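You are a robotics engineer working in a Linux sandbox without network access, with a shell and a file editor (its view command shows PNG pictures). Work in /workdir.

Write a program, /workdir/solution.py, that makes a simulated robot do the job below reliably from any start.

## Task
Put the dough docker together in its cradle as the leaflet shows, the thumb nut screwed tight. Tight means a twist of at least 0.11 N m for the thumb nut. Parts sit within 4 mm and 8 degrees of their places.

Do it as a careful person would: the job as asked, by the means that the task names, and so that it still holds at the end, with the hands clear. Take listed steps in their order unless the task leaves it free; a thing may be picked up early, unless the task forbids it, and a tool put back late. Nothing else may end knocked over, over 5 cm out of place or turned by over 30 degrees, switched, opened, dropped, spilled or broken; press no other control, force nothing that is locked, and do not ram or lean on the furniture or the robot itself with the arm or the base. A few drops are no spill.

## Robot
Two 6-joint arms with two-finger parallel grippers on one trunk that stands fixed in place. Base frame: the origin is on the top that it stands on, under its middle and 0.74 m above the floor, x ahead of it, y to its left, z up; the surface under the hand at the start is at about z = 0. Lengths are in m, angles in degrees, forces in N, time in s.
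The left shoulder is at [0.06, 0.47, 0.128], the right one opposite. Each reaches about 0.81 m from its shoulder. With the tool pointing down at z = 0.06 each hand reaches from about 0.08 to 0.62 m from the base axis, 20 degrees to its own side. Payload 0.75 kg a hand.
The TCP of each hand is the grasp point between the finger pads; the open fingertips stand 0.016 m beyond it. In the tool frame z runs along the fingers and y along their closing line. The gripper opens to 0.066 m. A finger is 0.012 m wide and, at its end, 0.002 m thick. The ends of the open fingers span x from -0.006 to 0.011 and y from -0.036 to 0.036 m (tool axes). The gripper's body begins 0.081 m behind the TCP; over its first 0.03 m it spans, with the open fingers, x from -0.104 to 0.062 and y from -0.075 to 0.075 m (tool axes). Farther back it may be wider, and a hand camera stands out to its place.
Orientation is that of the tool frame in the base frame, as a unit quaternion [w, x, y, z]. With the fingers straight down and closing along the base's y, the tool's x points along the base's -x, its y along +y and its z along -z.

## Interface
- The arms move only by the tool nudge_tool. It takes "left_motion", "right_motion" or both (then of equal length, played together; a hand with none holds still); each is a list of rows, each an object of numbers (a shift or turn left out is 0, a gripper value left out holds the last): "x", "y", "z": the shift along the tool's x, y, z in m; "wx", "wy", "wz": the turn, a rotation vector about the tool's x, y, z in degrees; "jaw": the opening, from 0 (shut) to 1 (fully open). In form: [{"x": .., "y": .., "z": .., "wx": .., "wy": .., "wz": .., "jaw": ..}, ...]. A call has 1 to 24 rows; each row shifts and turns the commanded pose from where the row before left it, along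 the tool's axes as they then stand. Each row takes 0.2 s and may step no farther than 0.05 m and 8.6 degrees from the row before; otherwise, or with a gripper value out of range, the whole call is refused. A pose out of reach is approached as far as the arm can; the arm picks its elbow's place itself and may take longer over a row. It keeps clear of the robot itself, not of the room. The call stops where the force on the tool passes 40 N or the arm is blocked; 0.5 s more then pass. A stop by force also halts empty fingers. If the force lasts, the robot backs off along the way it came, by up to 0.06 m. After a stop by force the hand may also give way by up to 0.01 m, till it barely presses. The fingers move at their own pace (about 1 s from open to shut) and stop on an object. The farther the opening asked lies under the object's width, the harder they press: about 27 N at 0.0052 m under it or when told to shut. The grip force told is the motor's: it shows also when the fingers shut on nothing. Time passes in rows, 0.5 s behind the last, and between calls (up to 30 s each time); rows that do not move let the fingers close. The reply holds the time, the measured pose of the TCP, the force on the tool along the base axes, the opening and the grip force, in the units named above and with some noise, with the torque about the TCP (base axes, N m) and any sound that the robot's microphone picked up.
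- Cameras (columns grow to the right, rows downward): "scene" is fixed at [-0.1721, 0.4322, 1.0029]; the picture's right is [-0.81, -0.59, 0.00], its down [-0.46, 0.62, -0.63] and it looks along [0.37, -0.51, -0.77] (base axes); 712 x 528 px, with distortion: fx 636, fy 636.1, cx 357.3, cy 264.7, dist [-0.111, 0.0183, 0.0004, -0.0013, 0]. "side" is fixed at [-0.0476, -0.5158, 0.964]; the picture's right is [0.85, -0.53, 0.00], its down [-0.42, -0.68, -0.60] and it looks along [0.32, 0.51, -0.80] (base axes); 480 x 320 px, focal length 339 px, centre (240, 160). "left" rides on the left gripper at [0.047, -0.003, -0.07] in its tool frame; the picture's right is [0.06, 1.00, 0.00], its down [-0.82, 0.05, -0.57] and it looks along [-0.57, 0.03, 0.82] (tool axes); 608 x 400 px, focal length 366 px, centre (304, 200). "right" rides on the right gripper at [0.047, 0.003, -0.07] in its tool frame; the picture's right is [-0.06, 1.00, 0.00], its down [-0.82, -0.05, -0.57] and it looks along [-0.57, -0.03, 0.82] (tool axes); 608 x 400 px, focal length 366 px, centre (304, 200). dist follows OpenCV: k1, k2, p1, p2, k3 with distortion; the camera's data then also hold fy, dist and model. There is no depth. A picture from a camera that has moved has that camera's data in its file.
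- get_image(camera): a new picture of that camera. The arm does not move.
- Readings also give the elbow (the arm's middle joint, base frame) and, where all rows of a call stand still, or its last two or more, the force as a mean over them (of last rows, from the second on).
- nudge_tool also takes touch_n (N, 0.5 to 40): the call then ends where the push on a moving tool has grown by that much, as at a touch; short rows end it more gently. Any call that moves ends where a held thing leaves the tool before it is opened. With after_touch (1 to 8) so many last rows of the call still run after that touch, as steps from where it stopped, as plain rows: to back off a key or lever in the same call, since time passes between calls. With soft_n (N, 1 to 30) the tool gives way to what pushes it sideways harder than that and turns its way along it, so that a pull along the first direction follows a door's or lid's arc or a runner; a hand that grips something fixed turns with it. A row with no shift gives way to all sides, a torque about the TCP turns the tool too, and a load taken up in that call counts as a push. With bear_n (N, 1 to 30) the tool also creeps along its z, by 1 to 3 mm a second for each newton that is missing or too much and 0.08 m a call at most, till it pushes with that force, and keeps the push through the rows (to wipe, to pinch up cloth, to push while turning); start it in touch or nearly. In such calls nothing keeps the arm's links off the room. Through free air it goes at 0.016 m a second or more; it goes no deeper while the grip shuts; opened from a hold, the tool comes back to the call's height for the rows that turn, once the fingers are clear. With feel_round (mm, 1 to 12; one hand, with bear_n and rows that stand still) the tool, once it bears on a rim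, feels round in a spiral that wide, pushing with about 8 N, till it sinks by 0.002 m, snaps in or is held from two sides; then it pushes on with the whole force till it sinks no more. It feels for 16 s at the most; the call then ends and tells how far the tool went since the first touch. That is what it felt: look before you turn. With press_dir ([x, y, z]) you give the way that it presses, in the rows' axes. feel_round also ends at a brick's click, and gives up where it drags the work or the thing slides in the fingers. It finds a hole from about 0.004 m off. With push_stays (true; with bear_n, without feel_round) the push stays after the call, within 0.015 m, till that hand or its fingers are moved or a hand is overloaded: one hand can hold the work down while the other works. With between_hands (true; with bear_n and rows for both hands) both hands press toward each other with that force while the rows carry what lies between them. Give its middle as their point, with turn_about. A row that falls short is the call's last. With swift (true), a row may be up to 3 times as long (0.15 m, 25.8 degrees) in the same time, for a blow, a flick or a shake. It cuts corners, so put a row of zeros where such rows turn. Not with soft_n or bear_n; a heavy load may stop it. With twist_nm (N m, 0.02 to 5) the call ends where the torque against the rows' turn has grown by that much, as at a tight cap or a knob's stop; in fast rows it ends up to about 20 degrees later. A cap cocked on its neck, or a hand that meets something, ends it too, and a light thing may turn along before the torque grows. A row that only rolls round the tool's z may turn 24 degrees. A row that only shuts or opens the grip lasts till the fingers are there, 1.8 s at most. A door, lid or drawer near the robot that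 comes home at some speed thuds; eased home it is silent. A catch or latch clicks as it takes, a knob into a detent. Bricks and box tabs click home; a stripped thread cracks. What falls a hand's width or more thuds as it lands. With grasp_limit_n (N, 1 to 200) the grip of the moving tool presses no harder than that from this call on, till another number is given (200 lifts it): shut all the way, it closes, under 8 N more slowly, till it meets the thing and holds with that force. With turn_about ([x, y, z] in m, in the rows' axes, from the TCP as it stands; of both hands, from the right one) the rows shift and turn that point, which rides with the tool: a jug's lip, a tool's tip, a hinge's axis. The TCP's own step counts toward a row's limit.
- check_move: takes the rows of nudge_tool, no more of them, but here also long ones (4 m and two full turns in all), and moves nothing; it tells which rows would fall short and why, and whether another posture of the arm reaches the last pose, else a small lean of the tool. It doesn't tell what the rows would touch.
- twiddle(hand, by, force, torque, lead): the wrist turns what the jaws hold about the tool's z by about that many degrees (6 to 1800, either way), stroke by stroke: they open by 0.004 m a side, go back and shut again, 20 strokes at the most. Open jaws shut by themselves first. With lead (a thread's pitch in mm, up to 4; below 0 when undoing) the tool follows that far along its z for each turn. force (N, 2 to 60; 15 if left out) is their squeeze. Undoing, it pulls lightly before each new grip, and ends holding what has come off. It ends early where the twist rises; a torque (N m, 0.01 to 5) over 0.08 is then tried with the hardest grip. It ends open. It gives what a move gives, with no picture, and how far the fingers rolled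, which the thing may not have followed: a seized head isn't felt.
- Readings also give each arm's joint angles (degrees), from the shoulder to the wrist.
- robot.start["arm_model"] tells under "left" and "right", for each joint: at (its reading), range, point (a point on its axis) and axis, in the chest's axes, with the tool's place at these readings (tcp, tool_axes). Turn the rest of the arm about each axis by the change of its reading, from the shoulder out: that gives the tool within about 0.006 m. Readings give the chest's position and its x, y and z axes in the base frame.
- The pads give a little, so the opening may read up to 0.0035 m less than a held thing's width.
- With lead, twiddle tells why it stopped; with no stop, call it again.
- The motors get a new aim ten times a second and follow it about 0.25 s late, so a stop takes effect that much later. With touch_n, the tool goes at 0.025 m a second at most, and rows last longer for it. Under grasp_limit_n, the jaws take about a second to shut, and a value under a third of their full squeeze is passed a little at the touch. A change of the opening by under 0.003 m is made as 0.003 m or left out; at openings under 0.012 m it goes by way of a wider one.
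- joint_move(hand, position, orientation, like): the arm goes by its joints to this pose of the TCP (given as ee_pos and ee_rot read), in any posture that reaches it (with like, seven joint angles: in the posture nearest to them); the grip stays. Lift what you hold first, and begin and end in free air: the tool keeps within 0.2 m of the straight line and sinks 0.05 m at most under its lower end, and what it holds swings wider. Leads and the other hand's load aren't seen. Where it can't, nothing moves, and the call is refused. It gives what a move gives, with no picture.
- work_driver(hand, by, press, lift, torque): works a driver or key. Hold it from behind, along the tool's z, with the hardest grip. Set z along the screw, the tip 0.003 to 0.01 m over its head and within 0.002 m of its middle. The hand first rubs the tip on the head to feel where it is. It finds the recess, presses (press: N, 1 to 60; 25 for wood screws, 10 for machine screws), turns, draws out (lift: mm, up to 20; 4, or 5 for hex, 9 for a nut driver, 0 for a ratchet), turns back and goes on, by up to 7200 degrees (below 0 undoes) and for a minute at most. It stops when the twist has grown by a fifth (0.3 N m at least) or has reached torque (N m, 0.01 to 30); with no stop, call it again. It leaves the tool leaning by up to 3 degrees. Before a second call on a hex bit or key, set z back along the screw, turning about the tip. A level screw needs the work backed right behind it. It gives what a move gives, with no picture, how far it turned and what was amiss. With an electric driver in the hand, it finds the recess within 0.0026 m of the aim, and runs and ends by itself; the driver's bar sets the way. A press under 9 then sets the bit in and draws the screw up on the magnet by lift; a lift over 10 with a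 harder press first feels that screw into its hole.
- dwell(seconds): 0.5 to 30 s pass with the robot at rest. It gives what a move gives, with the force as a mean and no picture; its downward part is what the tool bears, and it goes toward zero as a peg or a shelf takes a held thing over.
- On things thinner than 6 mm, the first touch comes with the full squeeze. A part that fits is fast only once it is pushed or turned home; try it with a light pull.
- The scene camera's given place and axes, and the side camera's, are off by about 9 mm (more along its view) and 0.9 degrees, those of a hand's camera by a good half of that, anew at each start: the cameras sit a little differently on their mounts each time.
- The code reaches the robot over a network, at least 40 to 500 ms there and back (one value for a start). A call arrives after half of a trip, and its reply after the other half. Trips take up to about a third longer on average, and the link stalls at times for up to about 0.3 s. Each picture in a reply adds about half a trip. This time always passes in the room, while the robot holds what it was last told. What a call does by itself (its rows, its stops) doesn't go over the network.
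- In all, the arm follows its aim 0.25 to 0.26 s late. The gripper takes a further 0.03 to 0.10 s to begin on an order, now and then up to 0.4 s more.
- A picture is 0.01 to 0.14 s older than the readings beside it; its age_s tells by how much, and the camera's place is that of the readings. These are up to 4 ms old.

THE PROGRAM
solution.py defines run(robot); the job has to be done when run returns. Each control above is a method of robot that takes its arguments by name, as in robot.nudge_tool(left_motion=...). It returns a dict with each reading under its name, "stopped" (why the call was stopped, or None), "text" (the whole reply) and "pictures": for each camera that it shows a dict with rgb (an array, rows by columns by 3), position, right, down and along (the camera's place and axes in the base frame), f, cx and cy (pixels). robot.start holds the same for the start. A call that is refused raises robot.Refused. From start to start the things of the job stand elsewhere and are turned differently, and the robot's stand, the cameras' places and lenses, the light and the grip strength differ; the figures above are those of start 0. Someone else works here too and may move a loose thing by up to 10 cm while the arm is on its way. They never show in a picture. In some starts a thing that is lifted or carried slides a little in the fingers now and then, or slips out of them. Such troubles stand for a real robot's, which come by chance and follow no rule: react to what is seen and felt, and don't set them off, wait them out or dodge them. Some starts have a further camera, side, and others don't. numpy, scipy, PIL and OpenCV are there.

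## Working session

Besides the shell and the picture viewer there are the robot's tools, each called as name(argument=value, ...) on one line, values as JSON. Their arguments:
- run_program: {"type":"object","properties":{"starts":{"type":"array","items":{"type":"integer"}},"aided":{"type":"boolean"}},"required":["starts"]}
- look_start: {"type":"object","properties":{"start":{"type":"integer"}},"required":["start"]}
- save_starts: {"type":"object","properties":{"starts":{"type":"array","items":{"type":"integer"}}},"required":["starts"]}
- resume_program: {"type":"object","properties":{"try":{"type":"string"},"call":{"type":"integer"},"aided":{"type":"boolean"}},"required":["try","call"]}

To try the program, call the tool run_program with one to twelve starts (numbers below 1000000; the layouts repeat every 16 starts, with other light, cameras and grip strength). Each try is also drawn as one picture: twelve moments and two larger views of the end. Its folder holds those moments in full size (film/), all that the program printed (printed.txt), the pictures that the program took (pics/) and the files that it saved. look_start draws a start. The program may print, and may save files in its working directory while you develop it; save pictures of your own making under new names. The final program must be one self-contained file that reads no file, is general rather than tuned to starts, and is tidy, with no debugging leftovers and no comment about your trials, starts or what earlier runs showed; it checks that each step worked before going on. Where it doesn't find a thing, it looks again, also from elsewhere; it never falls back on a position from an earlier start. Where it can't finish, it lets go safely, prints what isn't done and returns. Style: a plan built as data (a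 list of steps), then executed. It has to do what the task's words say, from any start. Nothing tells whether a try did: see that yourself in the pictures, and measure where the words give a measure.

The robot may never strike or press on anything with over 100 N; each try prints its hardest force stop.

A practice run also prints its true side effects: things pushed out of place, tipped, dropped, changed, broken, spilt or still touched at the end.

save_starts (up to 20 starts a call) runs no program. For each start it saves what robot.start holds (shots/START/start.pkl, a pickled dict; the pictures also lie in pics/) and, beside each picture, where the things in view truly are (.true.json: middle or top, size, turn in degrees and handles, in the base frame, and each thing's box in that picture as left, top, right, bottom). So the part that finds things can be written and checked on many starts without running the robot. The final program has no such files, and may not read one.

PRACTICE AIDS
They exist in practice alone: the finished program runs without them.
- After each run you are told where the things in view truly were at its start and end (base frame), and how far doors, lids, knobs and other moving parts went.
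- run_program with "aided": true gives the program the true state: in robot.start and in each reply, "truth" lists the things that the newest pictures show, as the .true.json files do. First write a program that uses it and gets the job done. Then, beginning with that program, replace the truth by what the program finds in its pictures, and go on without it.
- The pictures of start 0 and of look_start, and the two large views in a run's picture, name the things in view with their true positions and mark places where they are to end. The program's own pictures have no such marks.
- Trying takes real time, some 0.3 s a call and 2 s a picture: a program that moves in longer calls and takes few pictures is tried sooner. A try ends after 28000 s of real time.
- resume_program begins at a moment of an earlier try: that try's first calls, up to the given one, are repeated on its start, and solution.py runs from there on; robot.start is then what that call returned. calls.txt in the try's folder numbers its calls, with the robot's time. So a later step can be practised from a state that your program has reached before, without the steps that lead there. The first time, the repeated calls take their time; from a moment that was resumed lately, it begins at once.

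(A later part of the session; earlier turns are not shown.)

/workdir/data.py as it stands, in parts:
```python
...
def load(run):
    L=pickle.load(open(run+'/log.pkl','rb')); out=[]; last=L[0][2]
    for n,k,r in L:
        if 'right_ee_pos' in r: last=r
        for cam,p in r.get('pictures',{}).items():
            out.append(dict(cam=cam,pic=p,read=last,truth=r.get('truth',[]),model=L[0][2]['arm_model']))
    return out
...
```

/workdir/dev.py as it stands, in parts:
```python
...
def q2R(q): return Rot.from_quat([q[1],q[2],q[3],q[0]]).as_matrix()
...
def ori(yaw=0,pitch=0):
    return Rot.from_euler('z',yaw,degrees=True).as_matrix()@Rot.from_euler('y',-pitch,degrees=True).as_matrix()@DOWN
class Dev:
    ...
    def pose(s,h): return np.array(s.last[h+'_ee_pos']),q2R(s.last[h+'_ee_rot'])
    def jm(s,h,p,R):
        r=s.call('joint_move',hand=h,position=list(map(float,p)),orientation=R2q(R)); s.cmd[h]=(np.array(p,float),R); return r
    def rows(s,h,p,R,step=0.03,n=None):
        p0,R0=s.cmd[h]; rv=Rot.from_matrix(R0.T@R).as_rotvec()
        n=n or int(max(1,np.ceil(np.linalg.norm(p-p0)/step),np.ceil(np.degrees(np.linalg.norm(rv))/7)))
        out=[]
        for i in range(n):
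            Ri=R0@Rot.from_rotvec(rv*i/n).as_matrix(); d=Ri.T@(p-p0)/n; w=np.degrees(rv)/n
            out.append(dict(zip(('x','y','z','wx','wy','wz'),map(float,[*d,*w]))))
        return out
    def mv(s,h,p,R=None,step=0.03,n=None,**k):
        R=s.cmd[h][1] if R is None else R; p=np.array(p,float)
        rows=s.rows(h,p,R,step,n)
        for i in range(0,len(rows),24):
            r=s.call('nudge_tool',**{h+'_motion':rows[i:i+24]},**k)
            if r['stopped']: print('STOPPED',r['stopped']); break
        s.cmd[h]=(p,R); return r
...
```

View /workdir/v/m.png

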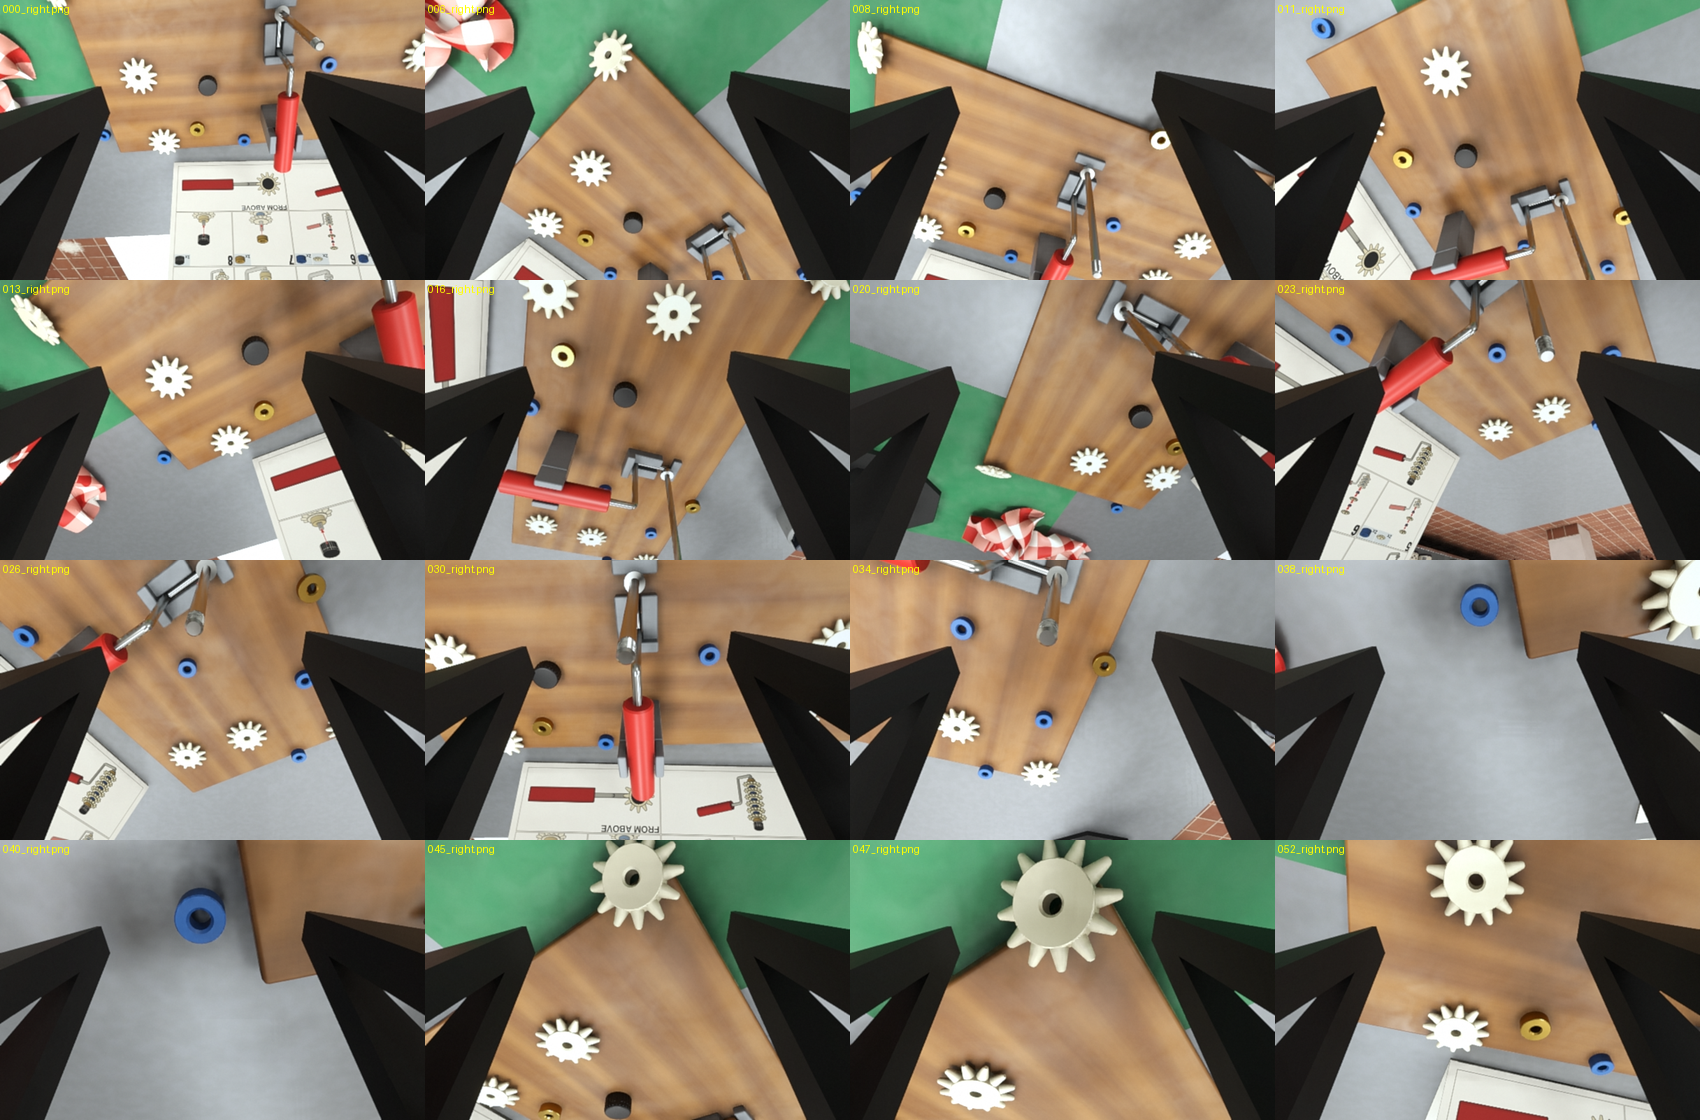

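```bash
cd /workdir && python3 - <<'E'
import pickle,numpy as np
L=pickle.load(open('runs/004_start1/log.pkl','rb'))
s=L[0][2]
print(s.keys())
for h in('left','right'):
    print(h,s['arm_model'][h])
print(s['chest position'],s['chest axes'])
print(L[5][1]); print(L[5][2]['text'])
p=L[6][2]['pictures']['right']; print({k:v for k,v in p.items() if k!='rgb'})
for st in range(16):
    s=pickle.load(open(f'shots/{st}/start.pkl','rb')); m=s['arm_model']['right']
    print(st,s['chest position'],s['chest axes'][0],m['point'][0],m['point'][1],s['arm_model']['left']['point'][1])
E
```

```text
dict_keys(['stopped', 'text', 't', 'left_ee_pos', 'left_ee_rot', 'left_wrist_force', 'left_wrist_torque', 'left_grip_width', 'left_gripper_force', 'left_joint angles', 'left_elbow', 'right_ee_pos', 'right_ee_rot', 'right_wrist_force', 'right_wrist_torque', 'right_grip_width', 'right_gripper_force', 'right_joint angles', 'right_elbow', 'chest position', 'chest axes', 'truth', 'pictures', 'arm_model'])
left {'at': [60.31, 18.96, 0.0, 51.29, 0.13, 111.01, 59.99], 'range': [[-175.0, 175.0], [-104.0, 70.0], [0.0, 0.0], [2.0, 178.0], [-175.0, 175.0], [-105.0, 126.0], [-175.0, 175.0]], 'point': [[0.06, 0.47, -0.048], [0.06, 0.47, 0.0], [0.06, 0.47, 0.0], [0.1362, 0.3364, 0.2644], [0.2294, 0.1729, 0.332], [0.276, 0.0912, 0.3658], [0.2747, 0.093, 0.2611]], 'axis': [[0.0, 0.0, -1.0], [0.8687, 0.4954, 0.0], [0.0, 0.0, 0.0], [0.8687, 0.4954, 0.0], [-0.4662, 0.8175, -0.338], [0.8691, 0.4947, -0.0022], [0.0127, -0.018, 0.9998]], 'slides': [False, False, False, False, False, False, False], 'tcp': [0.2736, 0.0947, 0.1661], 'tool_axes': [[-0.9999, 0.0054, 0.012], [0.0056, 0.9998, 0.0179], [-0.0119, 0.018, -0.9998]]}
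right {'at': [59.79, 12.49, 0.0, 55.06, 0.04, 113.7, 59.28], 'range': [[-175.0, 175.0], [-104.0, 70.0], [0.0, 0.0], [2.0, 178.0], [-175.0, 175.0], [-105.0, 126.0], [-175.0, 175.0]], 'point': [[0.06, -0.47, -0.048], [0.06, -0.47, 0.0], [0.06, -0.47, 0.0], [0.1219, -0.3637, 0.2801], [0.2149, -0.2039, 0.3564], [0.2614, -0.1241, 0.3946], [0.2602, -0.126, 0.2899]], 'axis': [[0.0, 0.0, 1.0], [-0.8642, 0.5031, 0.0], [0.0, 0.0, 0.0], [-0.8642, 0.5031, 0.0], [0.465, 0.7987, 0.3819], [-0.8643, 0.5029, 0.0006], [-0.0114, -0.0185, -0.9998]], 'slides': [False, False, False, False, False, False, False], 'tcp': [0.2592, -0.1278, 0.1949], 'tool_axes': [[-0.9999, -0.0084, 0.0108], [-0.0086, 0.9998, -0.0184], [-0.0106, -0.0185, -0.9998]]}
[-0.0, 0.0001, 0.1281] [[1.0, 0.0, 0.0], [0.0, 1.0, 0.0], [0.0, 0.0, 1.0]]
{'right_motion': [{'x': 0.006249999999999999, 'y': 0.025, 'z': 0.0037500000000000033, 'wx': 0.5511326195081918, 'wy': 1.1678407988479305, 'wz': -6.299474666736499}, {'x': 0.00339226209265783, 'y': 0.025566034882900487, 'z': 0.0036049158465951076, 'wx': 0.5511326195081918, 'wy': 1.1678407988479305, 'wz': -6.299474666736499}, {'x': 0.000493351631731449, 'y': 0.02581357661741535, 'z': 0.003397185067713518, 'wx': 0.5511326195081918, 'wy': 1.1678407988479305, 'wz': -6.299474666736499}, {'x': -0.0024102543564589233, 'y': 0.025739510382825924, 'z': 0.0031294215423249084, 'wx': 0.5511326195081918, 'wy': 1.1678407988479305, 'wz': -6.299474666736499}, {'x': -0.005282019761715209, 'y': 0.025344768155481603, 'z': 0.0028049945421935664, 'wx': 0.5511326195081918, 'wy': 1.1678407988479305, 'wz': -6.299474666736499}, {'x': -0.008085809124289694, 'y': 0.024634316981729833, 'z': 0.0024279863362899516, 'wx': 0.5511326195081918, 'wy': 1.1678407988479305, 'wz': -6.299474666736499}, {'x': -0.010786342327823665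, 'y': 0.023617096477510285, 'z': 0.0020031408235495606, 'wx': 0.5511326195081918, 'wy': 1.1678407988479305, 'wz': -6.299474666736499}, {'x': -0.01334963852948956, 'y': 0.022305906341056492, 'z': 0.0015358038403337198, 'wx': 0.5511326195081918, 'wy': 1.1678407988479305, 'wz': -6.299474666736499}]}
t: 6.9
left_ee_pos: [0.2503, 0.469, 0.2772]
left_ee_rot: [-0.007, 0.001, 1.0, 0.0]
left_wrist_force: [0.1, -0.3, 0.0]
left_wrist_torque: [-0.02, 0.01, 0.06]
left_grip_width: 0.0659
left_gripper_force: 0.0
left_joint angles: [0.3, -30.5, 0.0, 108.9, 0.0, 102.4, 0.2]
left_elbow: [-0.041, 0.4709, 0.417]
right_ee_pos: [0.1986, -0.3042, 0.2433]
right_ee_rot: [-0.088, -0.42, 0.902, -0.044]
right_wrist_force: [-2.0, -1.6, -1.4]
right_wrist_torque: [-0.04, 0.03, 0.0]
right_grip_width: 0.0659
right_gripper_force: 0.1
right_joint angles: [50.3, -19.7, 0.0, 108.0, -0.2, 102.9, 0.3]
right_elbow: [0.0309, -0.5051, 0.4309]
right joints allow a turn about the tool's z of: [170.0, -170.0]
chest position: [-0.0, 0.0001, 0.1281]
chest axes: [[1.0, 0.0, 0.0], [0.0, 1.0, 0.0], [0.0, 0.0, 1.0]]
{'position': array([ 0.1747, -0.3266,  0.3219]), 'right': array([-0.7278,  0.6856, -0.0155]), 'down': array([0.6228, 0.6702, 0.4037]), 'along': array([ 0.2872,  0.2842, -0.9148]), 'f': 366.1, 'cx': 304.0, 'cy': 200.0, 'age_s': 0.033}
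0 [0.0001, 0.0001, 0.1282] [1.0, 0.0004, 0.0] [0.06, -0.47, -0.048] [0.06, -0.47, 0.0] [0.06, 0.47, 0.0]
1 [-0.0, 0.0001, 0.1281] [1.0, 0.0, 0.0] [0.06, -0.47, -0.048] [0.06, -0.47, 0.0] [0.06, 0.47, 0.0]
2 [-0.0001, 0.0001, 0.1278] [1.0, 0.0004, 0.0] [0.06, -0.47, -0.048] [0.06, -0.47, 0.0] [0.06, 0.47, 0.0]
3 [-0.0001, -0.0001, 0.1279] [1.0, 0.0, 0.0] [0.06, -0.47, -0.048] [0.06, -0.47, 0.0] [0.06, 0.47, 0.0]
4 [-0.0001, -0.0002, 0.1281] [1.0, 0.0004, 0.0] [0.06, -0.47, -0.048] [0.06, -0.47, 0.0] [0.06, 0.47, 0.0]
5 [0.0, 0.0002, 0.128] [1.0, 0.0004, 0.0] [0.06, -0.47, -0.048] [0.06, -0.47, 0.0] [0.06, 0.47, 0.0]
6 [-0.0001, 0.0001, 0.1281] [1.0, 0.0004, 0.0] [0.06, -0.47, -0.048] [0.06, -0.47, 0.0] [0.06, 0.47, 0.0]
7 [0.0001, -0.0, 0.128] [1.0, 0.0004, 0.0] [0.06, -0.47, -0.048] [0.06, -0.47, 0.0] [0.06, 0.47, 0.0]
8 [-0.0001, -0.0002, 0.128] [1.0, 0.0, 0.0] [0.06, -0.47, -0.048] [0.06, -0.47, 0.0] [0.06, 0.47, 0.0]
9 [-0.0, 0.0002, 0.128] [1.0, 0.0, 0.0] [0.06, -0.47, -0.048] [0.06, -0.47, 0.0] [0.06, 0.47, 0.0]
10 [-0.0001, -0.0002, 0.128] [1.0, 0.0, 0.0] [0.06, -0.47, -0.048] [0.06, -0.47, 0.0] [0.06, 0.47, 0.0]
11 [0.0001, -0.0001, 0.1279] [1.0, 0.0004, 0.0] [0.06, -0.47, -0.048] [0.06, -0.47, 0.0] [0.06, 0.47, 0.0]
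12 [-0.0002, 0.0001, 0.1281] [1.0, 0.0004, 0.0] [0.06, -0.47, -0.048] [0.06, -0.47, 0.0] [0.06, 0.47, 0.0]
13 [0.0001, -0.0001, 0.1281] [1.0, 0.0004, 0.0] [0.06, -0.47, -0.048] [0.06, -0.47, 0.0] [0.06, 0.47, 0.0]
14 [-0.0002, -0.0, 0.128] [1.0, 0.0004, 0.0] [0.06, -0.47, -0.048] [0.06, -0.47, 0.0] [0.06, 0.47, 0.0]
15 [0.0001, 0.0, 0.1281] [1.0, 0.0004, 0.0] [0.06, -0.47, -0.048] [0.06, -0.47, 0.0] [0.06, 0.47, 0.0]
```

```bash
cd /workdir && cat > kin.py <<'E'
import numpy as np
from scipy.spatial.transform import Rotation
UPPER,BEND,FORE,HAND=0.30585,np.arctan2(0.05955,0.3),0.3,0.1998
FLANGE=np.array([[0,0,1],[0,1,0],[-1,0,0.]])
SHOULDER={'left':np.array([0.06,0.47,0.128]),'right':np.array([0.06,-0.47,0.128])}
SIGN={'left':np.array([-1,1,1,-1,1,-1]),'right':np.ones(6)}
def turn(axis,a):
    a=np.asarray(a,float); R=np.zeros(a.shape+(3,3)); i,j=(axis+1)%3,(axis+2)%3
    R[...,axis,axis]=1; R[...,i,i]=R[...,j,j]=np.cos(a); R[...,j,i]=np.sin(a); R[...,i,j]=-np.sin(a)
    return R
def links(q):
    q=np.asarray(q); W=turn(2,q[...,0]); elbow=(W@turn(1,q[...,1]+BEND))[...,2]*UPPER
    F=W@turn(1,q[...,1]+q[...,2]-np.pi/2); wrist=elbow+F[...,0]*FORE
    R=F@turn(0,q[...,3])@turn(1,q[...,4])@turn(0,q[...,5])@FLANGE
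    return elbow,wrist,wrist+R[...,2]*HAND,R
def angles(p,R):
    w=p-R[...,2]*HAND; r=np.hypot(w[...,0],w[...,1]); d=np.hypot(r,w[...,2])
    q0=np.arctan2(w[...,1],w[...,0])
    q1=np.arctan2(r,w[...,2])-np.arccos(np.clip((UPPER**2+d*d-FORE**2)/(2*UPPER*d),-1,1))-BEND
    q2=np.arccos(np.clip((d*d-UPPER**2-FORE**2)/(2*UPPER*FORE),-1,1))+BEND
    M=np.swapaxes(turn(2,q0)@turn(1,q1+q2-np.pi/2),-1,-2)@R@FLANGE.T
    return np.stack([q0,q1,q2,np.arctan2(M[...,1,0],-M[...,2,0]),np.arccos(M[...,0,0].clip(-1,1)),np.arctan2(M[...,0,1],M[...,0,2])],-1),d
E
cat > t10.py <<'E'
from kin import *
from dev import q2R
import pickle,glob
np.set_printoptions(precision=2,suppress=True,linewidth=170)
for run in sorted(glob.glob('runs/004_*')):
    L=pickle.load(open(run+'/log.pkl','rb'))
    for h in('left','right'):
        cmd=None; rows=[]; ql=None; chk=[]
        for n,k,r in L:
            if 'right_ee_pos' not in r: continue
            q,_=angles(np.array(r[h+'_ee_pos'])-SHOULDER[h],q2R(r[h+'_ee_rot']))
            chk.append(np.degrees(q)-np.array(r[h+'_joint angles'])[[0,1,3,4,5,6]]*SIGN[h])
            if n=='joint_move' and k['hand']==h: cmd=[np.array(k['position']),q2R(k['orientation'])]
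            elif n=='nudge_tool' and h+'_motion' in k:
                if r['stopped']: print('stop',r['stopped']);break
                for w in k[h+'_motion']:
                    prev=angles(cmd[0]-SHOULDER[h],cmd[1])[0]
                    cmd=[cmd[0]+cmd[1]@[w.get(a,0) for a in'xyz'],cmd[1]@Rotation.from_rotvec([w.get('w'+a,0) for a in'xyz'],degrees=True).as_matrix()]
                qc,d=angles(cmd[0]-SHOULDER[h],cmd[1])
                if d<0.595: rows.append((np.degrees(q-qc),np.degrees(qc-prev),q))
            ql=q
        E=np.array([r[0] for r in rows]);D=np.array([r[1] for r in rows]);Q=np.array([r[2] for r in rows])
        el,wr,tcp,R=links(Q); u=turn(2,Q[:,0])[...,0]
        re,rw,rt=[(x*u).sum(1) for x in(el,wr,tcp)]
        print(run[-7:],h,len(E),'chk',np.mean(chk,0),np.std(chk,0))
        for j in range(6):
            m=abs(D[:,j])>0.5
            X=[np.sign(D[:,j]),np.ones(len(D))]+{1:[re,rw-re,rt-rw],2:[rw-re,rt-rw],4:[rt-rw]}.get(j,[])
            X=np.array(X).T
            if m.sum()<len(X.T)+2: print('   ',j,'few',E[:,j].std()); continue
            c=np.linalg.lstsq(X[m],E[m,j],rcond=None)[0]; print('   ',j,m.sum(),c,'res %.3f'%(E[m,j]-X[m]@c).std())
E
python3 t10.py | head -60
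```

```text
_start1 left 34 chk [-0.   -0.02 -0.01 -0.   -0.02 -0.02] [0.04 0.05 0.05 0.03 0.06 0.06]
    0 14 [-0.31 -0.02] res 0.239
    1 25 [-0.64  1.47  2.59 -3.42  1.96] res 0.216
    2 27 [-0.65  1.05 -1.01 -6.51] res 0.321
    3 few 0.12111209307016116
    4 26 [-0.22 -0.19 -1.03] res 0.230
    5 15 [-0.59 -0.04] res 0.239
_start1 right 40 chk [-0.02 -0.02  0.    0.02 -0.02  0.02] [0.05 0.05 0.06 0.07 0.06 0.06]
    0 15 [-0.2   0.01] res 0.091
    1 30 [ -0.56   3.38   3.18 -10.15 -11.11] res 0.313
    2 31 [-0.81 -0.77  5.39 11.34] res 0.440
    3 few 0.10799051310284781
    4 28 [-0.32 -0.18  3.5 ] res 0.329
    5 18 [-0.47  0.02] res 0.120
start11 left 44 chk [ 0.   -0.01  0.    0.   -0.03 -0.04] [0.04 0.05 0.06 0.04 0.06 0.06]
    0 16 [-0.28 -0.02] res 0.110
    1 33 [-0.6  -0.28  2.81  2.91 -5.66] res 0.283
    2 34 [-0.72  1.75 -3.94  2.74] res 0.291
    3 few 0.09760558491947709
    4 30 [-0.34 -0.16  0.75] res 0.224
    5 18 [-0.44 -0.13] res 0.140
start11 right 30 chk [-0.04 -0.01  0.01  0.04 -0.03  0.06] [0.06 0.04 0.05 0.06 0.06 0.07]
    0 14 [-0.29 -0.07] res 0.195
    1 22 [-0.48  0.56  3.33 -0.38 -3.64] res 0.240
    2 23 [-0.69  1.55 -3.54  6.08] res 0.172
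    3 4 [-0.2   0.02] res 0.062
    4 21 [-0.28  0.08  3.  ] res 0.186
    5 13 [-0.46 -0.05] res 0.134
start13 left 34 chk [-0.01 -0.02  0.    0.   -0.01 -0.04] [0.03 0.04 0.06 0.04 0.06 0.06]
    0 15 [-0.29 -0.08] res 0.259
    1 24 [ -0.73   1.71   5.17  -4.47 -26.64] res 0.343
    2 25 [-0.66  0.68 -0.4  20.  ] res 0.431
    3 few 0.11341385018738104
    4 26 [-0.19 -0.08  6.07] res 0.294
    5 15 [-0.39 -0.06] res 0.293
start13 right 32 chk [-0.01 -0.   -0.03 -0.01 -0.01  0.03] [0.04 0.06 0.06 0.05 0.05 0.06]
    0 13 [-0.29 -0.08] res 0.264
    1 20 [-0.49  1.76  2.5  -4.95 -8.85] res 0.298
    2 23 [-0.61  1.56 -2.91  4.78] res 0.335
    3 few 0.11610937840338287
    4 19 [-0.17 -0.15  5.1 ] res 0.211
    5 15 [-0.48 -0.06] res 0.266
_start3 left 22 chk [ 0.04 -0.02 -0.01 -0.01 -0.03  0.  ] [0.05 0.04 0.05 0.03 0.06 0.07]
    0 12 [-0.29 -0.03] res 0.169
    1 13 [-0.59 -2.77  4.8  10.8  -3.  ] res 0.278
    2 15 [ -0.69   3.95 -12.24  -2.05] res 0.299
    3 few 0.1378218924112545
    4 14 [-0.21  0.04 -2.9 ] res 0.264
    5 12 [-0.54 -0.07] res 0.229
_start3 right 36 chk [-0.02 -0.02  0.01  0.02 -0.03  0.02] [0.05 0.04 0.04 0.05 0.06 0.08]
    0 15 [-0.2   0.03] res 0.078
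    1 23 [-0.49  1.83  2.23 -4.29 -5.05] res 0.210
    2 25 [-0.59 -0.99  6.25 21.87] res 0.298
    3 few 0.10810306508541957
    4 22 [-0.21 -0.21  1.14] res 0.210
    5 18 [-0.46  0.03] res 0.132
_start4 left 26 chk [-0.02 -0.   -0.02  0.02 -0.01 -0.05] [0.05 0.04 0.06 0.04 0.07 0.04]
    0 12 [-0.22  0.04] res 0.110
    1 17 [-0.55  0.05  1.95  1.61 -3.19] res 0.145
    2 19 [-0.54  1.08 -1.3   0.13] res 0.263
```

```bash
cd /workdir && cat > solution.py <<'E'
import sys; sys.path.insert(0,'/workdir')
from dev import *
from kin import *
def run(robot):
    d=Dev(robot); h='right'; out=[]
    def meas(): p,R=d.pose(h); return angles(p-SHOULDER[h],R)[0]
    def to(q,**k):
        _,_,p,R=links(q); d.mv(h,p+SHOULDER[h],R,**k); out.append((q.copy(),meas(),d.last['t'],d.last[h+'_wrist_force']))
    try:
        for P,R in(((0.23,-0.14,0.23),ori(60)),((0.2,-0.35,0.08),ori(20)),((0.44,-0.25,0.10),ori(30,20))):
            d.jm(h,P,R); q=angles(np.array(P)-SHOULDER[h],R)[0]
            for sg in(np.array([1,1,-1,1,1,1]),np.array([1,-1,-1,-1,1,1])):
                for a in list(np.arange(0,1.7,0.2))+list(np.arange(1.4,-1.7,-0.2))+[1.6,1.6,1.6,-1.6,-1.6,0]:
                    to(q+np.radians(a)*sg*[1,1,1,1,1,1])
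    finally: pickle.dump(out,open('out.pkl','wb'))
E
```

```text
(no output)
```

run_program(starts=[1,4], aided=true)

```text
start 1: the program ran to its end; ended at 165 s after 189 calls; force stops 0; side effects: none; picture: runs/005_start1/film.png
truly, at the start (base frame, m): end bush middle [0.212, 0.028, 0.019], turned 64.0 degrees; pin wheel middle [0.232, 0.219, 0.019], turned -107.0 degrees; wheel spacer middle [0.254, 0.12, 0.019], turned 39.0 degrees; pin wheel middle [0.355, 0.165, 0.019], turned -69.0 degrees; wheel spacer middle [0.463, -0.34, 0.005], turned -79.0 degrees; pin wheel middle [0.448, 0.153, 0.019], turned 46.0 degrees; wheel spacer middle [0.309, 0.239, 0.019], turned 123.0 degrees; pin wheel middle [0.23, -0.324, 0.018], turned 6.0 degrees; wheel spacer middle [0.485, -0.09, 0.019], turned 22.0 degrees; pin wheel middle [0.355, -0.245, 0.019], turned -27.0 degrees; wheel spacer middle [0.361, 0.034, 0.019], turned 96.0 degrees; pin wheel middle [0.478, -0.231, 0.019], turned -85.0 degrees; end bush middle [0.455, -0.169, 0.019], turned -153.0 degrees; thumb nut middle [0.377, -0.143, 0.023], turned 118.0 degrees; docker frame middle [0.381, -0.04, 0.095], turned -90.0 degrees; docker board middle [0.355, -0.04, 0.054], turned -90.0 degrees
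truly, at the end (base frame, m): end bush middle [0.212, 0.028, 0.019], turned 64.0 degrees; pin wheel middle [0.232, 0.219, 0.019], turned -107.0 degrees; wheel spacer middle [0.254, 0.12, 0.019], turned 39.0 degrees; pin wheel middle [0.355, 0.165, 0.019], turned -69.0 degrees; wheel spacer middle [0.463, -0.34, 0.005], turned -79.0 degrees; pin wheel middle [0.448, 0.153, 0.019], turned 46.0 degrees; wheel spacer middle [0.309, 0.239, 0.019], turned 123.0 degrees; pin wheel middle [0.23, -0.324, 0.018], turned 6.0 degrees; wheel spacer middle [0.485, -0.09, 0.019], turned 22.0 degrees; pin wheel middle [0.355, -0.245, 0.019], turned -27.0 degrees; wheel spacer middle [0.361, 0.034, 0.019], turned 96.0 degrees; pin wheel middle [0.446, -0.28, 0.019], turned -85.0 degrees; end bush middle [0.455, -0.169, 0.019], turned -153.0 degrees; thumb nut middle [0.377, -0.143, 0.023], turned 118.0 degrees; docker frame middle [0.381, -0.04, 0.095], turned -90.0 degrees; docker board middle [0.355, -0.04, 0.054], turned -90.0 degrees

start 4: the program ran to its end; ended at 195 s after 189 calls; force stops 0; side effects: none; picture: runs/005_start4/film.png
truly, at the start (base frame, m): end bush middle [0.22, -0.158, 0.019], turned 119.0 degrees; pin wheel middle [0.219, 0.158, 0.019], turned 17.0 degrees; wheel spacer middle [0.176, -0.037, 0.005], turned -176.0 degrees; pin wheel middle [0.355, 0.165, 0.019], turned -69.0 degrees; wheel spacer middle [0.434, -0.329, 0.011], turned -23.0 degrees; pin wheel middle [0.465, 0.122, 0.019], turned -56.0 degrees; wheel spacer middle [0.316, 0.008, 0.019], turned 136.0 degrees; pin wheel middle [0.344, -0.345, 0.009], turned 155.0 degrees; wheel spacer middle [0.458, -0.104, 0.019], turned -76.0 degrees; pin wheel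 middle [0.355, -0.245, 0.019], turned -27.0 degrees; wheel spacer middle [0.407, -0.146, 0.019], turned 11.0 degrees; pin wheel middle [0.451, -0.209, 0.019], turned -177.0 degrees; end bush middle [0.481, 0.047, 0.019], turned 75.0 degrees; thumb nut middle [0.379, -0.099, 0.023], turned -139.0 degrees; docker frame middle [0.381, -0.04, 0.095], turned -90.0 degrees; docker board middle [0.355, -0.04, 0.054], turned -90.0 degrees
truly, at the end (base frame, m): end bush middle [0.22, -0.158, 0.019], turned 119.0 degrees; pin wheel middle [0.219, 0.158, 0.019], turned 17.0 degrees; wheel spacer middle [0.176, -0.037, 0.005], turned -176.0 degrees; pin wheel middle [0.355, 0.165, 0.019], turned -69.0 degrees; pin wheel middle [0.465, 0.122, 0.019], turned -56.0 degrees; wheel spacer middle [0.316, 0.008, 0.019], turned 136.0 degrees; pin wheel middle [0.344, -0.345, 0.009], turned 155.0 degrees; wheel spacer middle [0.458, -0.104, 0.019], turned -76.0 degrees; pin wheel middle [0.355, -0.245, 0.019], turned -27.0 degrees; wheel spacer middle [0.407, -0.146, 0.019], turned 11.0 degrees; pin wheel middle [0.451, -0.209, 0.019], turned -177.0 degrees; end bush middle [0.481, 0.047, 0.019], turned 75.0 degrees; thumb nut middle [0.379, -0.099, 0.023], turned -139.0 degrees; docker frame middle [0.381, -0.04, 0.095], turned -90.0 degrees; docker board middle [0.355, -0.04, 0.054], turned -90.0 degrees; napkin middle [0.361, -0.508, 0.02], its own corners [[0.351, -0.414, 0.0], [0.222, -0.522, 0.023], [0.448, -0.651, 0.0], [0.469, -0.529, 0.005]], 40% lying open
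```

```bash
cd /workdir && python3 - <<'E'
import pickle,numpy as np
np.set_printoptions(precision=2,suppress=True,linewidth=170)
o=pickle.load(open('runs/005_start1/out.pkl','rb'))
q0=o[0][0]
for qc,qm,t,F in o[:64]: print('%.1f'%t,np.degrees(qc-q0),np.degrees(qm-q0),np.degrees(qm-qc),F)
for run in('1','4'):
  o=pickle.load(open('runs/005_start%s/out.pkl'%run,'rb'))
  for k in range(0,len(o),32):
    E=np.degrees([b-a for a,b,_,_ in o[k:k+32]]); sg=np.sign(o[k+1][0]-o[k][0])
    up=E[7:9].mean(0);dn=E[22:25].mean(0)
    print(k,np.degrees(o[k][0]),'sag',(up+dn)/2,'band',(dn-up)/2*sg,'jump',(E[29]-E[26])/2*sg,(E[30]-E[28])/2*sg)
E
```

```text
2.4 [0. 0. 0. 0. 0. 0.] [-0.13  1.54 -0.13 -0.06  0.4   0.53] [-0.13  1.54 -0.13 -0.06  0.4   0.53] [0.4, 2.4, 0.9]
3.2 [ 0.2  0.2 -0.2  0.2  0.2  0.2] [ 0.02  1.53 -0.   -0.05  0.28  0.68] [-0.18  1.33  0.2  -0.25  0.08  0.48] [2.5, 3.0, 0.8]
4.0 [ 0.4  0.4 -0.4  0.4  0.4  0.4] [ 0.26  1.52 -0.01  0.21  0.27  0.52] [-0.14  1.12  0.39 -0.19 -0.13  0.12] [1.6, 2.4, 1.3]
5.0 [ 0.6  0.6 -0.6  0.6  0.6  0.6] [ 0.52  1.5  -0.04  0.56  0.64  0.52] [-0.08  0.9   0.56 -0.04  0.04 -0.08] [-0.3, 0.1, -0.3]
5.8 [ 0.8  0.8 -0.8  0.8  0.8  0.8] [ 0.61  1.51 -0.04  0.62  0.73  0.61] [-0.19  0.71  0.76 -0.18 -0.07 -0.19] [1.1, 1.2, 0.0]
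6.8 [ 1.  1. -1.  1.  1.  1.] [0.74 1.46 0.05 1.1  0.79 0.75] [-0.26  0.46  1.05  0.1  -0.21 -0.25] [-0.4, -1.4, -0.4]
7.6 [ 1.2  1.2 -1.2  1.2  1.2  1.2] [ 1.17  1.52 -0.08  0.96  1.22  1.18] [-0.03  0.32  1.12 -0.24  0.02 -0.02] [-0.7, -1.6, -1.7]
8.6 [ 1.4  1.4 -1.4  1.4  1.4  1.4] [ 1.24  1.96 -0.55  1.32  1.56  1.26] [-0.16  0.56  0.85 -0.08  0.16 -0.14] [-0.6, -2.3, -1.2]
9.4 [ 1.6  1.6 -1.6  1.6  1.6  1.6] [ 1.48  1.86 -0.41  1.3   1.27  1.5 ] [-0.12  0.26  1.19 -0.3  -0.33 -0.1 ] [-1.0, -1.5, -1.4]
10.3 [ 1.4  1.4 -1.4  1.4  1.4  1.4] [ 1.48  1.92 -0.51  1.33  1.15  1.49] [ 0.08  0.52  0.89 -0.07 -0.25  0.09] [-0.8, -0.9, 0.0]
11.1 [ 1.2  1.2 -1.2  1.2  1.2  1.2] [ 1.47  1.93 -0.52  1.33  1.15  1.48] [ 0.27  0.73  0.68  0.13 -0.05  0.28] [-0.9, 0.5, 0.1]
12.0 [ 1.  1. -1.  1.  1.  1.] [ 1.28  1.89 -0.45  1.06  0.74  1.39] [ 0.28  0.89  0.55  0.06 -0.26  0.39] [0.9, 3.0, 1.8]
12.8 [ 0.8  0.8 -0.8  0.8  0.8  0.8] [ 0.92  1.91 -0.5   1.05  0.79  1.03] [ 0.12  1.11  0.3   0.25 -0.01  0.23] [1.0, 2.1, 1.0]
13.6 [ 0.6  0.6 -0.6  0.6  0.6  0.6] [ 0.89  1.94 -0.5   0.7   0.86  0.99] [0.29 1.34 0.1  0.1  0.26 0.39] [0.4, 1.3, 1.0]
14.5 [ 0.4  0.4 -0.4  0.4  0.4  0.4] [ 0.67  1.9  -0.43  0.57  0.63  0.93] [ 0.27  1.5  -0.03  0.17  0.23  0.53] [0.8, 1.9, 0.9]
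15.3 [ 0.2  0.2 -0.2  0.2  0.2  0.2] [ 0.56  1.72 -0.34  0.28  0.5   0.81] [ 0.36  1.52 -0.14  0.08  0.3   0.61] [0.9, 2.5, 1.6]
16.2 [0. 0. 0. 0. 0. 0.] [ 0.27  1.6  -0.29  0.14  0.37  0.53] [ 0.27  1.6  -0.29  0.14  0.37  0.53] [1.8, 2.8, 0.6]
17.0 [-0.2 -0.2  0.2 -0.2 -0.2 -0.2] [-0.06  1.28  0.21  0.01  0.    0.19] [0.14 1.48 0.01 0.21 0.2  0.39] [0.2, 2.9, 1.1]
17.9 [-0.4 -0.4  0.4 -0.4 -0.4 -0.4] [-0.28  1.09  0.35 -0.02 -0.2  -0.03] [ 0.12  1.49 -0.05  0.38  0.2   0.37] [2.3, 2.8, 1.1]
18.7 [-0.6 -0.6  0.6 -0.6 -0.6 -0.6] [-0.31  0.74  0.88 -0.68 -0.78 -0.15] [ 0.29  1.34  0.28 -0.08 -0.18  0.45] [1.4, 3.8, 0.2]
19.6 [-0.8 -0.8  0.8 -0.8 -0.8 -0.8] [-0.48  0.69  0.85 -0.69 -0.7  -0.23] [0.32 1.49 0.05 0.11 0.1  0.57] [1.0, 1.5, 0.5]
20.4 [-1. -1.  1. -1. -1. -1.] [-0.91  0.29  1.19 -0.82 -0.84 -1.16] [ 0.09  1.29  0.19  0.18  0.16 -0.16] [0.6, 3.3, 1.8]
21.3 [-1.2 -1.2  1.2 -1.2 -1.2 -1.2] [-1.03  0.17  1.33 -0.9  -1.21 -1.28] [ 0.17  1.37  0.13  0.3  -0.01 -0.08] [0.6, 2.8, 0.3]
22.2 [-1.4 -1.4  1.4 -1.4 -1.4 -1.4] [-1.25 -0.14  1.61 -1.12 -1.32 -1.34] [0.15 1.26 0.21 0.28 0.08 0.06] [0.8, 2.5, 1.0]
23.0 [-1.6 -1.6  1.6 -1.6 -1.6 -1.6] [-1.42 -0.13  1.6  -1.43 -1.41 -1.56] [0.18 1.47 0.   0.17 0.19 0.04] [1.3, 3.0, 0.7]
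24.1 [ 1.6  1.6 -1.6  1.6  1.6  1.6] [ 1.55  1.91 -0.44  1.43  1.44  1.51] [-0.05  0.31  1.16 -0.17 -0.16 -0.09] [-1.3, -1.7, -1.3]
24.9 [ 1.6  1.6 -1.6  1.6  1.6  1.6] [ 1.55  2.01 -0.55  1.49  1.54  1.57] [-0.05  0.41  1.05 -0.11 -0.06 -0.03] [-0.9, -2.6, -1.5]
25.8 [ 1.6  1.6 -1.6  1.6  1.6  1.6] [ 1.56  2.05 -0.62  1.49  1.57  1.59] [-0.04  0.45  0.98 -0.11 -0.03 -0.01] [-1.5, -2.0, -1.0]
26.8 [-1.6 -1.6  1.6 -1.6 -1.6 -1.6] [-1.38 -0.25  1.71 -1.49 -1.49 -1.36] [0.22 1.35 0.11 0.11 0.11 0.24] [0.9, 2.8, 1.1]
27.6 [-1.6 -1.6  1.6 -1.6 -1.6 -1.6] [-1.42 -0.35  1.9  -1.55 -1.68 -1.4 ] [ 0.18  1.25  0.3   0.05 -0.08  0.2 ] [0.7, 3.1, 1.7]
28.5 [0. 0. 0. 0. 0. 0.] [-0.04 -0.1   1.72 -0.3  -0.6  -0.14] [-0.04 -0.1   1.72 -0.3  -0.6  -0.14] [-1.4, -2.1, -0.9]
29.3 [0. 0. 0. 0. 0. 0.] [-0.07 -0.05  1.63 -0.15 -0.54 -0.17] [-0.07 -0.05  1.63 -0.15 -0.54 -0.17] [0.2, -1.8, -1.3]
30.2 [ 0.2 -0.2 -0.2 -0.2  0.2  0.2] [ 0.04 -0.02  1.19 -0.14 -0.13  0.04] [-0.16  0.18  1.39  0.06 -0.33 -0.16] [-1.5, -2.4, -0.8]
31.0 [ 0.4 -0.4 -0.4 -0.4  0.4  0.4] [ 0.05 -0.    0.77 -0.14  0.28  0.05] [-0.35  0.4   1.17  0.26 -0.12 -0.35] [-0.3, -1.8, -2.3]
31.8 [ 0.6 -0.6 -0.6 -0.6  0.6  0.6] [ 0.36  0.02  0.59 -0.49  0.52  0.26] [-0.24  0.62  1.19  0.11 -0.08 -0.34] [-0.4, -0.9, -0.2]
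32.7 [ 0.8 -0.8 -0.8 -0.8  0.8  0.8] [ 0.44 -0.    0.47 -0.49  0.67  0.33] [-0.36  0.8   1.27  0.31 -0.13 -0.47] [0.2, -1.0, -1.7]
33.5 [ 1. -1. -1. -1.  1.  1.] [ 0.67  0.02  0.09 -0.9   1.04  0.65] [-0.33  1.02  1.09  0.1   0.04 -0.35] [-0.2, 0.2, -1.0]
34.4 [ 1.2 -1.2 -1.2 -1.2  1.2  1.2] [ 0.9  -0.05  0.09 -1.12  0.97  0.72] [-0.3   1.15  1.29  0.08 -0.23 -0.48] [0.2, -0.4, -1.5]
35.2 [ 1.4 -1.4 -1.4 -1.4  1.4  1.4] [ 1.32 -0.08 -0.09 -1.46  1.29  1.28] [-0.08  1.32  1.31 -0.06 -0.11 -0.12] [0.1, 0.2, -1.2]
36.1 [ 1.6 -1.6 -1.6 -1.6  1.6  1.6] [ 1.46 -0.14 -0.4  -1.52  1.57  1.25] [-0.14  1.46  1.2   0.08 -0.03 -0.35] [0.0, 0.2, -1.1]
36.9 [ 1.4 -1.4 -1.4 -1.4  1.4  1.4] [ 1.46 -0.09 -0.49 -1.52  1.62  1.25] [ 0.06  1.31  0.91 -0.12  0.22 -0.15] [0.2, 1.4, -0.5]
37.8 [ 1.2 -1.2 -1.2 -1.2  1.2  1.2] [ 1.46 -0.15 -0.47 -1.2   1.3   1.27] [ 0.26  1.05  0.73 -0.    0.1   0.07] [0.6, 0.3, 0.4]
38.6 [ 1. -1. -1. -1.  1.  1.] [ 1.36 -0.13 -0.53 -1.14  1.02  1.23] [ 0.36  0.87  0.47 -0.14  0.02  0.23] [1.0, 2.6, 1.0]
39.5 [ 0.8 -0.8 -0.8 -0.8  0.8  0.8] [ 1.05 -0.12 -0.5  -0.89  0.94  1.03] [ 0.25  0.68  0.3  -0.09  0.14  0.23] [0.0, 1.6, 0.6]
40.3 [ 0.6 -0.6 -0.6 -0.6  0.6  0.6] [ 0.99 -0.18 -0.45 -0.92  0.69  0.97] [ 0.39  0.42  0.15 -0.32  0.09  0.37] [1.0, 1.3, 1.1]
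41.2 [ 0.4 -0.4 -0.4 -0.4  0.4  0.4] [ 0.82  0.   -0.38 -0.76  0.47  0.8 ] [ 0.42  0.4   0.02 -0.36  0.07  0.4 ] [-0.2, 0.1, 1.2]
42.1 [ 0.2 -0.2 -0.2 -0.2  0.2  0.2] [ 0.4   0.21 -0.12 -0.16  0.3   0.49] [0.2  0.41 0.08 0.04 0.1  0.29] [-0.2, 0.5, 1.0]
42.9 [ 0. -0.  0. -0.  0.  0.] [ 0.36  0.32  0.12 -0.16 -0.06  0.35] [ 0.36  0.32  0.12 -0.16 -0.06  0.35] [-0.1, 0.0, 1.0]
43.8 [-0.2  0.2  0.2  0.2 -0.2 -0.2] [ 0.21  0.41  0.36 -0.1  -0.29  0.21] [ 0.41  0.21  0.16 -0.3  -0.09  0.41] [-0.2, 0.8, 1.2]
44.6 [-0.4  0.4  0.4  0.4 -0.4 -0.4] [-0.17  0.71  0.46  0.49 -0.4  -0.07] [0.23 0.31 0.06 0.09 0.   0.33] [-0.1, 0.0, 0.9]
45.4 [-0.6  0.6  0.6  0.6 -0.6 -0.6] [-0.25  1.02  0.63  0.58 -0.52 -0.26] [ 0.35  0.42  0.03 -0.02  0.08  0.34] [-0.3, -0.1, 0.8]
46.3 [-0.8  0.8  0.8  0.8 -0.8 -0.8] [-0.34  1.17  0.78  0.64 -0.73 -0.25] [ 0.46  0.37 -0.02 -0.16  0.07  0.55] [0.0, 0.2, 1.1]
47.1 [-1.  1.  1.  1. -1. -1.] [-0.49  1.22  1.2   0.76 -1.01 -0.41] [ 0.51  0.22  0.2  -0.24 -0.01  0.59] [0.0, 1.2, 1.5]
48.0 [-1.2  1.2  1.2  1.2 -1.2 -1.2] [-1.07  1.67  1.18  1.24 -1.06 -0.84] [ 0.13  0.47 -0.02  0.04  0.14  0.36] [0.1, 0.7, 1.5]
48.8 [-1.4  1.4  1.4  1.4 -1.4 -1.4] [-1.08  1.64  1.51  1.28 -1.51 -0.86] [ 0.32  0.24  0.11 -0.12 -0.11  0.54] [0.1, 1.0, 0.6]
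49.7 [-1.6  1.6  1.6  1.6 -1.6 -1.6] [-1.15  1.81  1.67  1.28 -1.85 -1.1 ] [ 0.45  0.21  0.07 -0.32 -0.25  0.5 ] [0.2, 0.5, 1.9]
50.7 [ 1.6 -1.6 -1.6 -1.6  1.6  1.6] [ 1.36  0.02 -0.78 -1.36  1.81  1.05] [-0.24  1.62  0.82  0.24  0.21 -0.55] [0.0, -0.4, -1.5]
51.5 [ 1.6 -1.6 -1.6 -1.6  1.6  1.6] [ 1.35 -0.34 -0.69 -1.49  1.49  1.3 ] [-0.25  1.26  0.91  0.11 -0.11 -0.3 ] [-0.3, 0.7, -0.4]
52.4 [ 1.6 -1.6 -1.6 -1.6  1.6  1.6] [ 1.35 -0.34 -0.73 -1.49  1.53  1.3 ] [-0.25  1.26  0.87  0.11 -0.07 -0.3 ] [0.8, 1.4, -0.3]
53.4 [-1.6  1.6  1.6  1.6 -1.6 -1.6] [-1.44  1.77  1.45  1.32 -1.07 -1.06] [ 0.16  0.17 -0.15 -0.28  0.53  0.54] [-0.1, 0.4, 0.7]
54.3 [-1.6  1.6  1.6  1.6 -1.6 -1.6] [-1.35  1.82  1.58  1.22 -1.19 -1.03] [ 0.25  0.22 -0.02 -0.38  0.41  0.57] [-0.4, 0.4, 1.1]
55.1 [0. 0. 0. 0. 0. 0.] [-0.27  1.13  1.31  0.23 -0.15 -0.53] [-0.27  1.13  1.31  0.23 -0.15 -0.53] [0.5, -0.3, -0.9]
57.9 [-22.14 -28.43  57.88   0.   -29.45  17.86] [-22.   -27.84  57.8    0.06 -29.19  17.46] [ 0.14  0.59 -0.09  0.06  0.26 -0.39] [1.5, 0.4, -0.3]
58.8 [-21.94 -28.23  57.68   0.2  -29.25  18.06] [-21.96 -27.84  57.86   0.06 -29.25  17.73] [-0.02  0.39  0.18 -0.14 -0.   -0.33] [0.6, 0.9, -0.1]
0 [62.74  2.24 86.92  0.   90.83  2.74] sag [ 0.01  0.89  0.57  0.03  0.   -0.06] band [0.15 0.48 0.45 0.22 0.08 0.06] jump [ 0.12  0.42  0.37  0.08 -0.01  0.12] [-0.13 -0.73 -0.8  -0.21 -0.36 -0.19]
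32 [62.94  2.04 86.72 -0.2  91.03  2.94] sag [ 0.07  1.04  0.69 -0.04  0.02 -0.04] band [ 0.11  0.35  0.36  0.02 -0.07  0.21] jump [-0.01  0.06 -0.22 -0.06 -0.04 -0.11] [-0.05 -0.19  0.03 -0.22 -0.08 -0.48]
64 [ 41.   -25.79 144.41   0.4   61.78  21.  ] sag [-0.02  0.25  0.62  0.08  0.04 -0.08] band [-0.14 -0.14 -0.04 -0.13 -0.04 -0.12] jump [-0.26 -0.41 -0.61 -0.07 -0.24 -0.27] [ 0.1   0.06 -0.05  0.07 -0.06  0.12]
96 [ 41.2  -26.79 144.21  -0.6   61.98  21.2 ] sag [-0.15  0.35  0.64 -0.04  0.19 -0.25] band [-0.24 -0.24 -0.12 -0.19  0.01 -0.21] jump [ 0.05 -0.26 -0.47 -0.09 -0.01  0.06] [-0.2   0.01 -0.   -0.03 -0.19 -0.23]
128 [ 30.88   8.66 106.86   0.76  45.27   0.9 ] sag [ 0.16  0.79  0.57 -0.09  0.2   0.17] band [-0.24 -0.31 -0.34  0.12 -0.13 -0.44] jump [0.01 0.19 0.07 0.1  0.15 0.19] [ 0.01  0.17  0.03  0.06 -0.11  0.02]Traceback (most recent call last):
  File "<stdin>", line 11, in <module>
IndexError: index 29 is out of bounds for axis 0 with size 26
```

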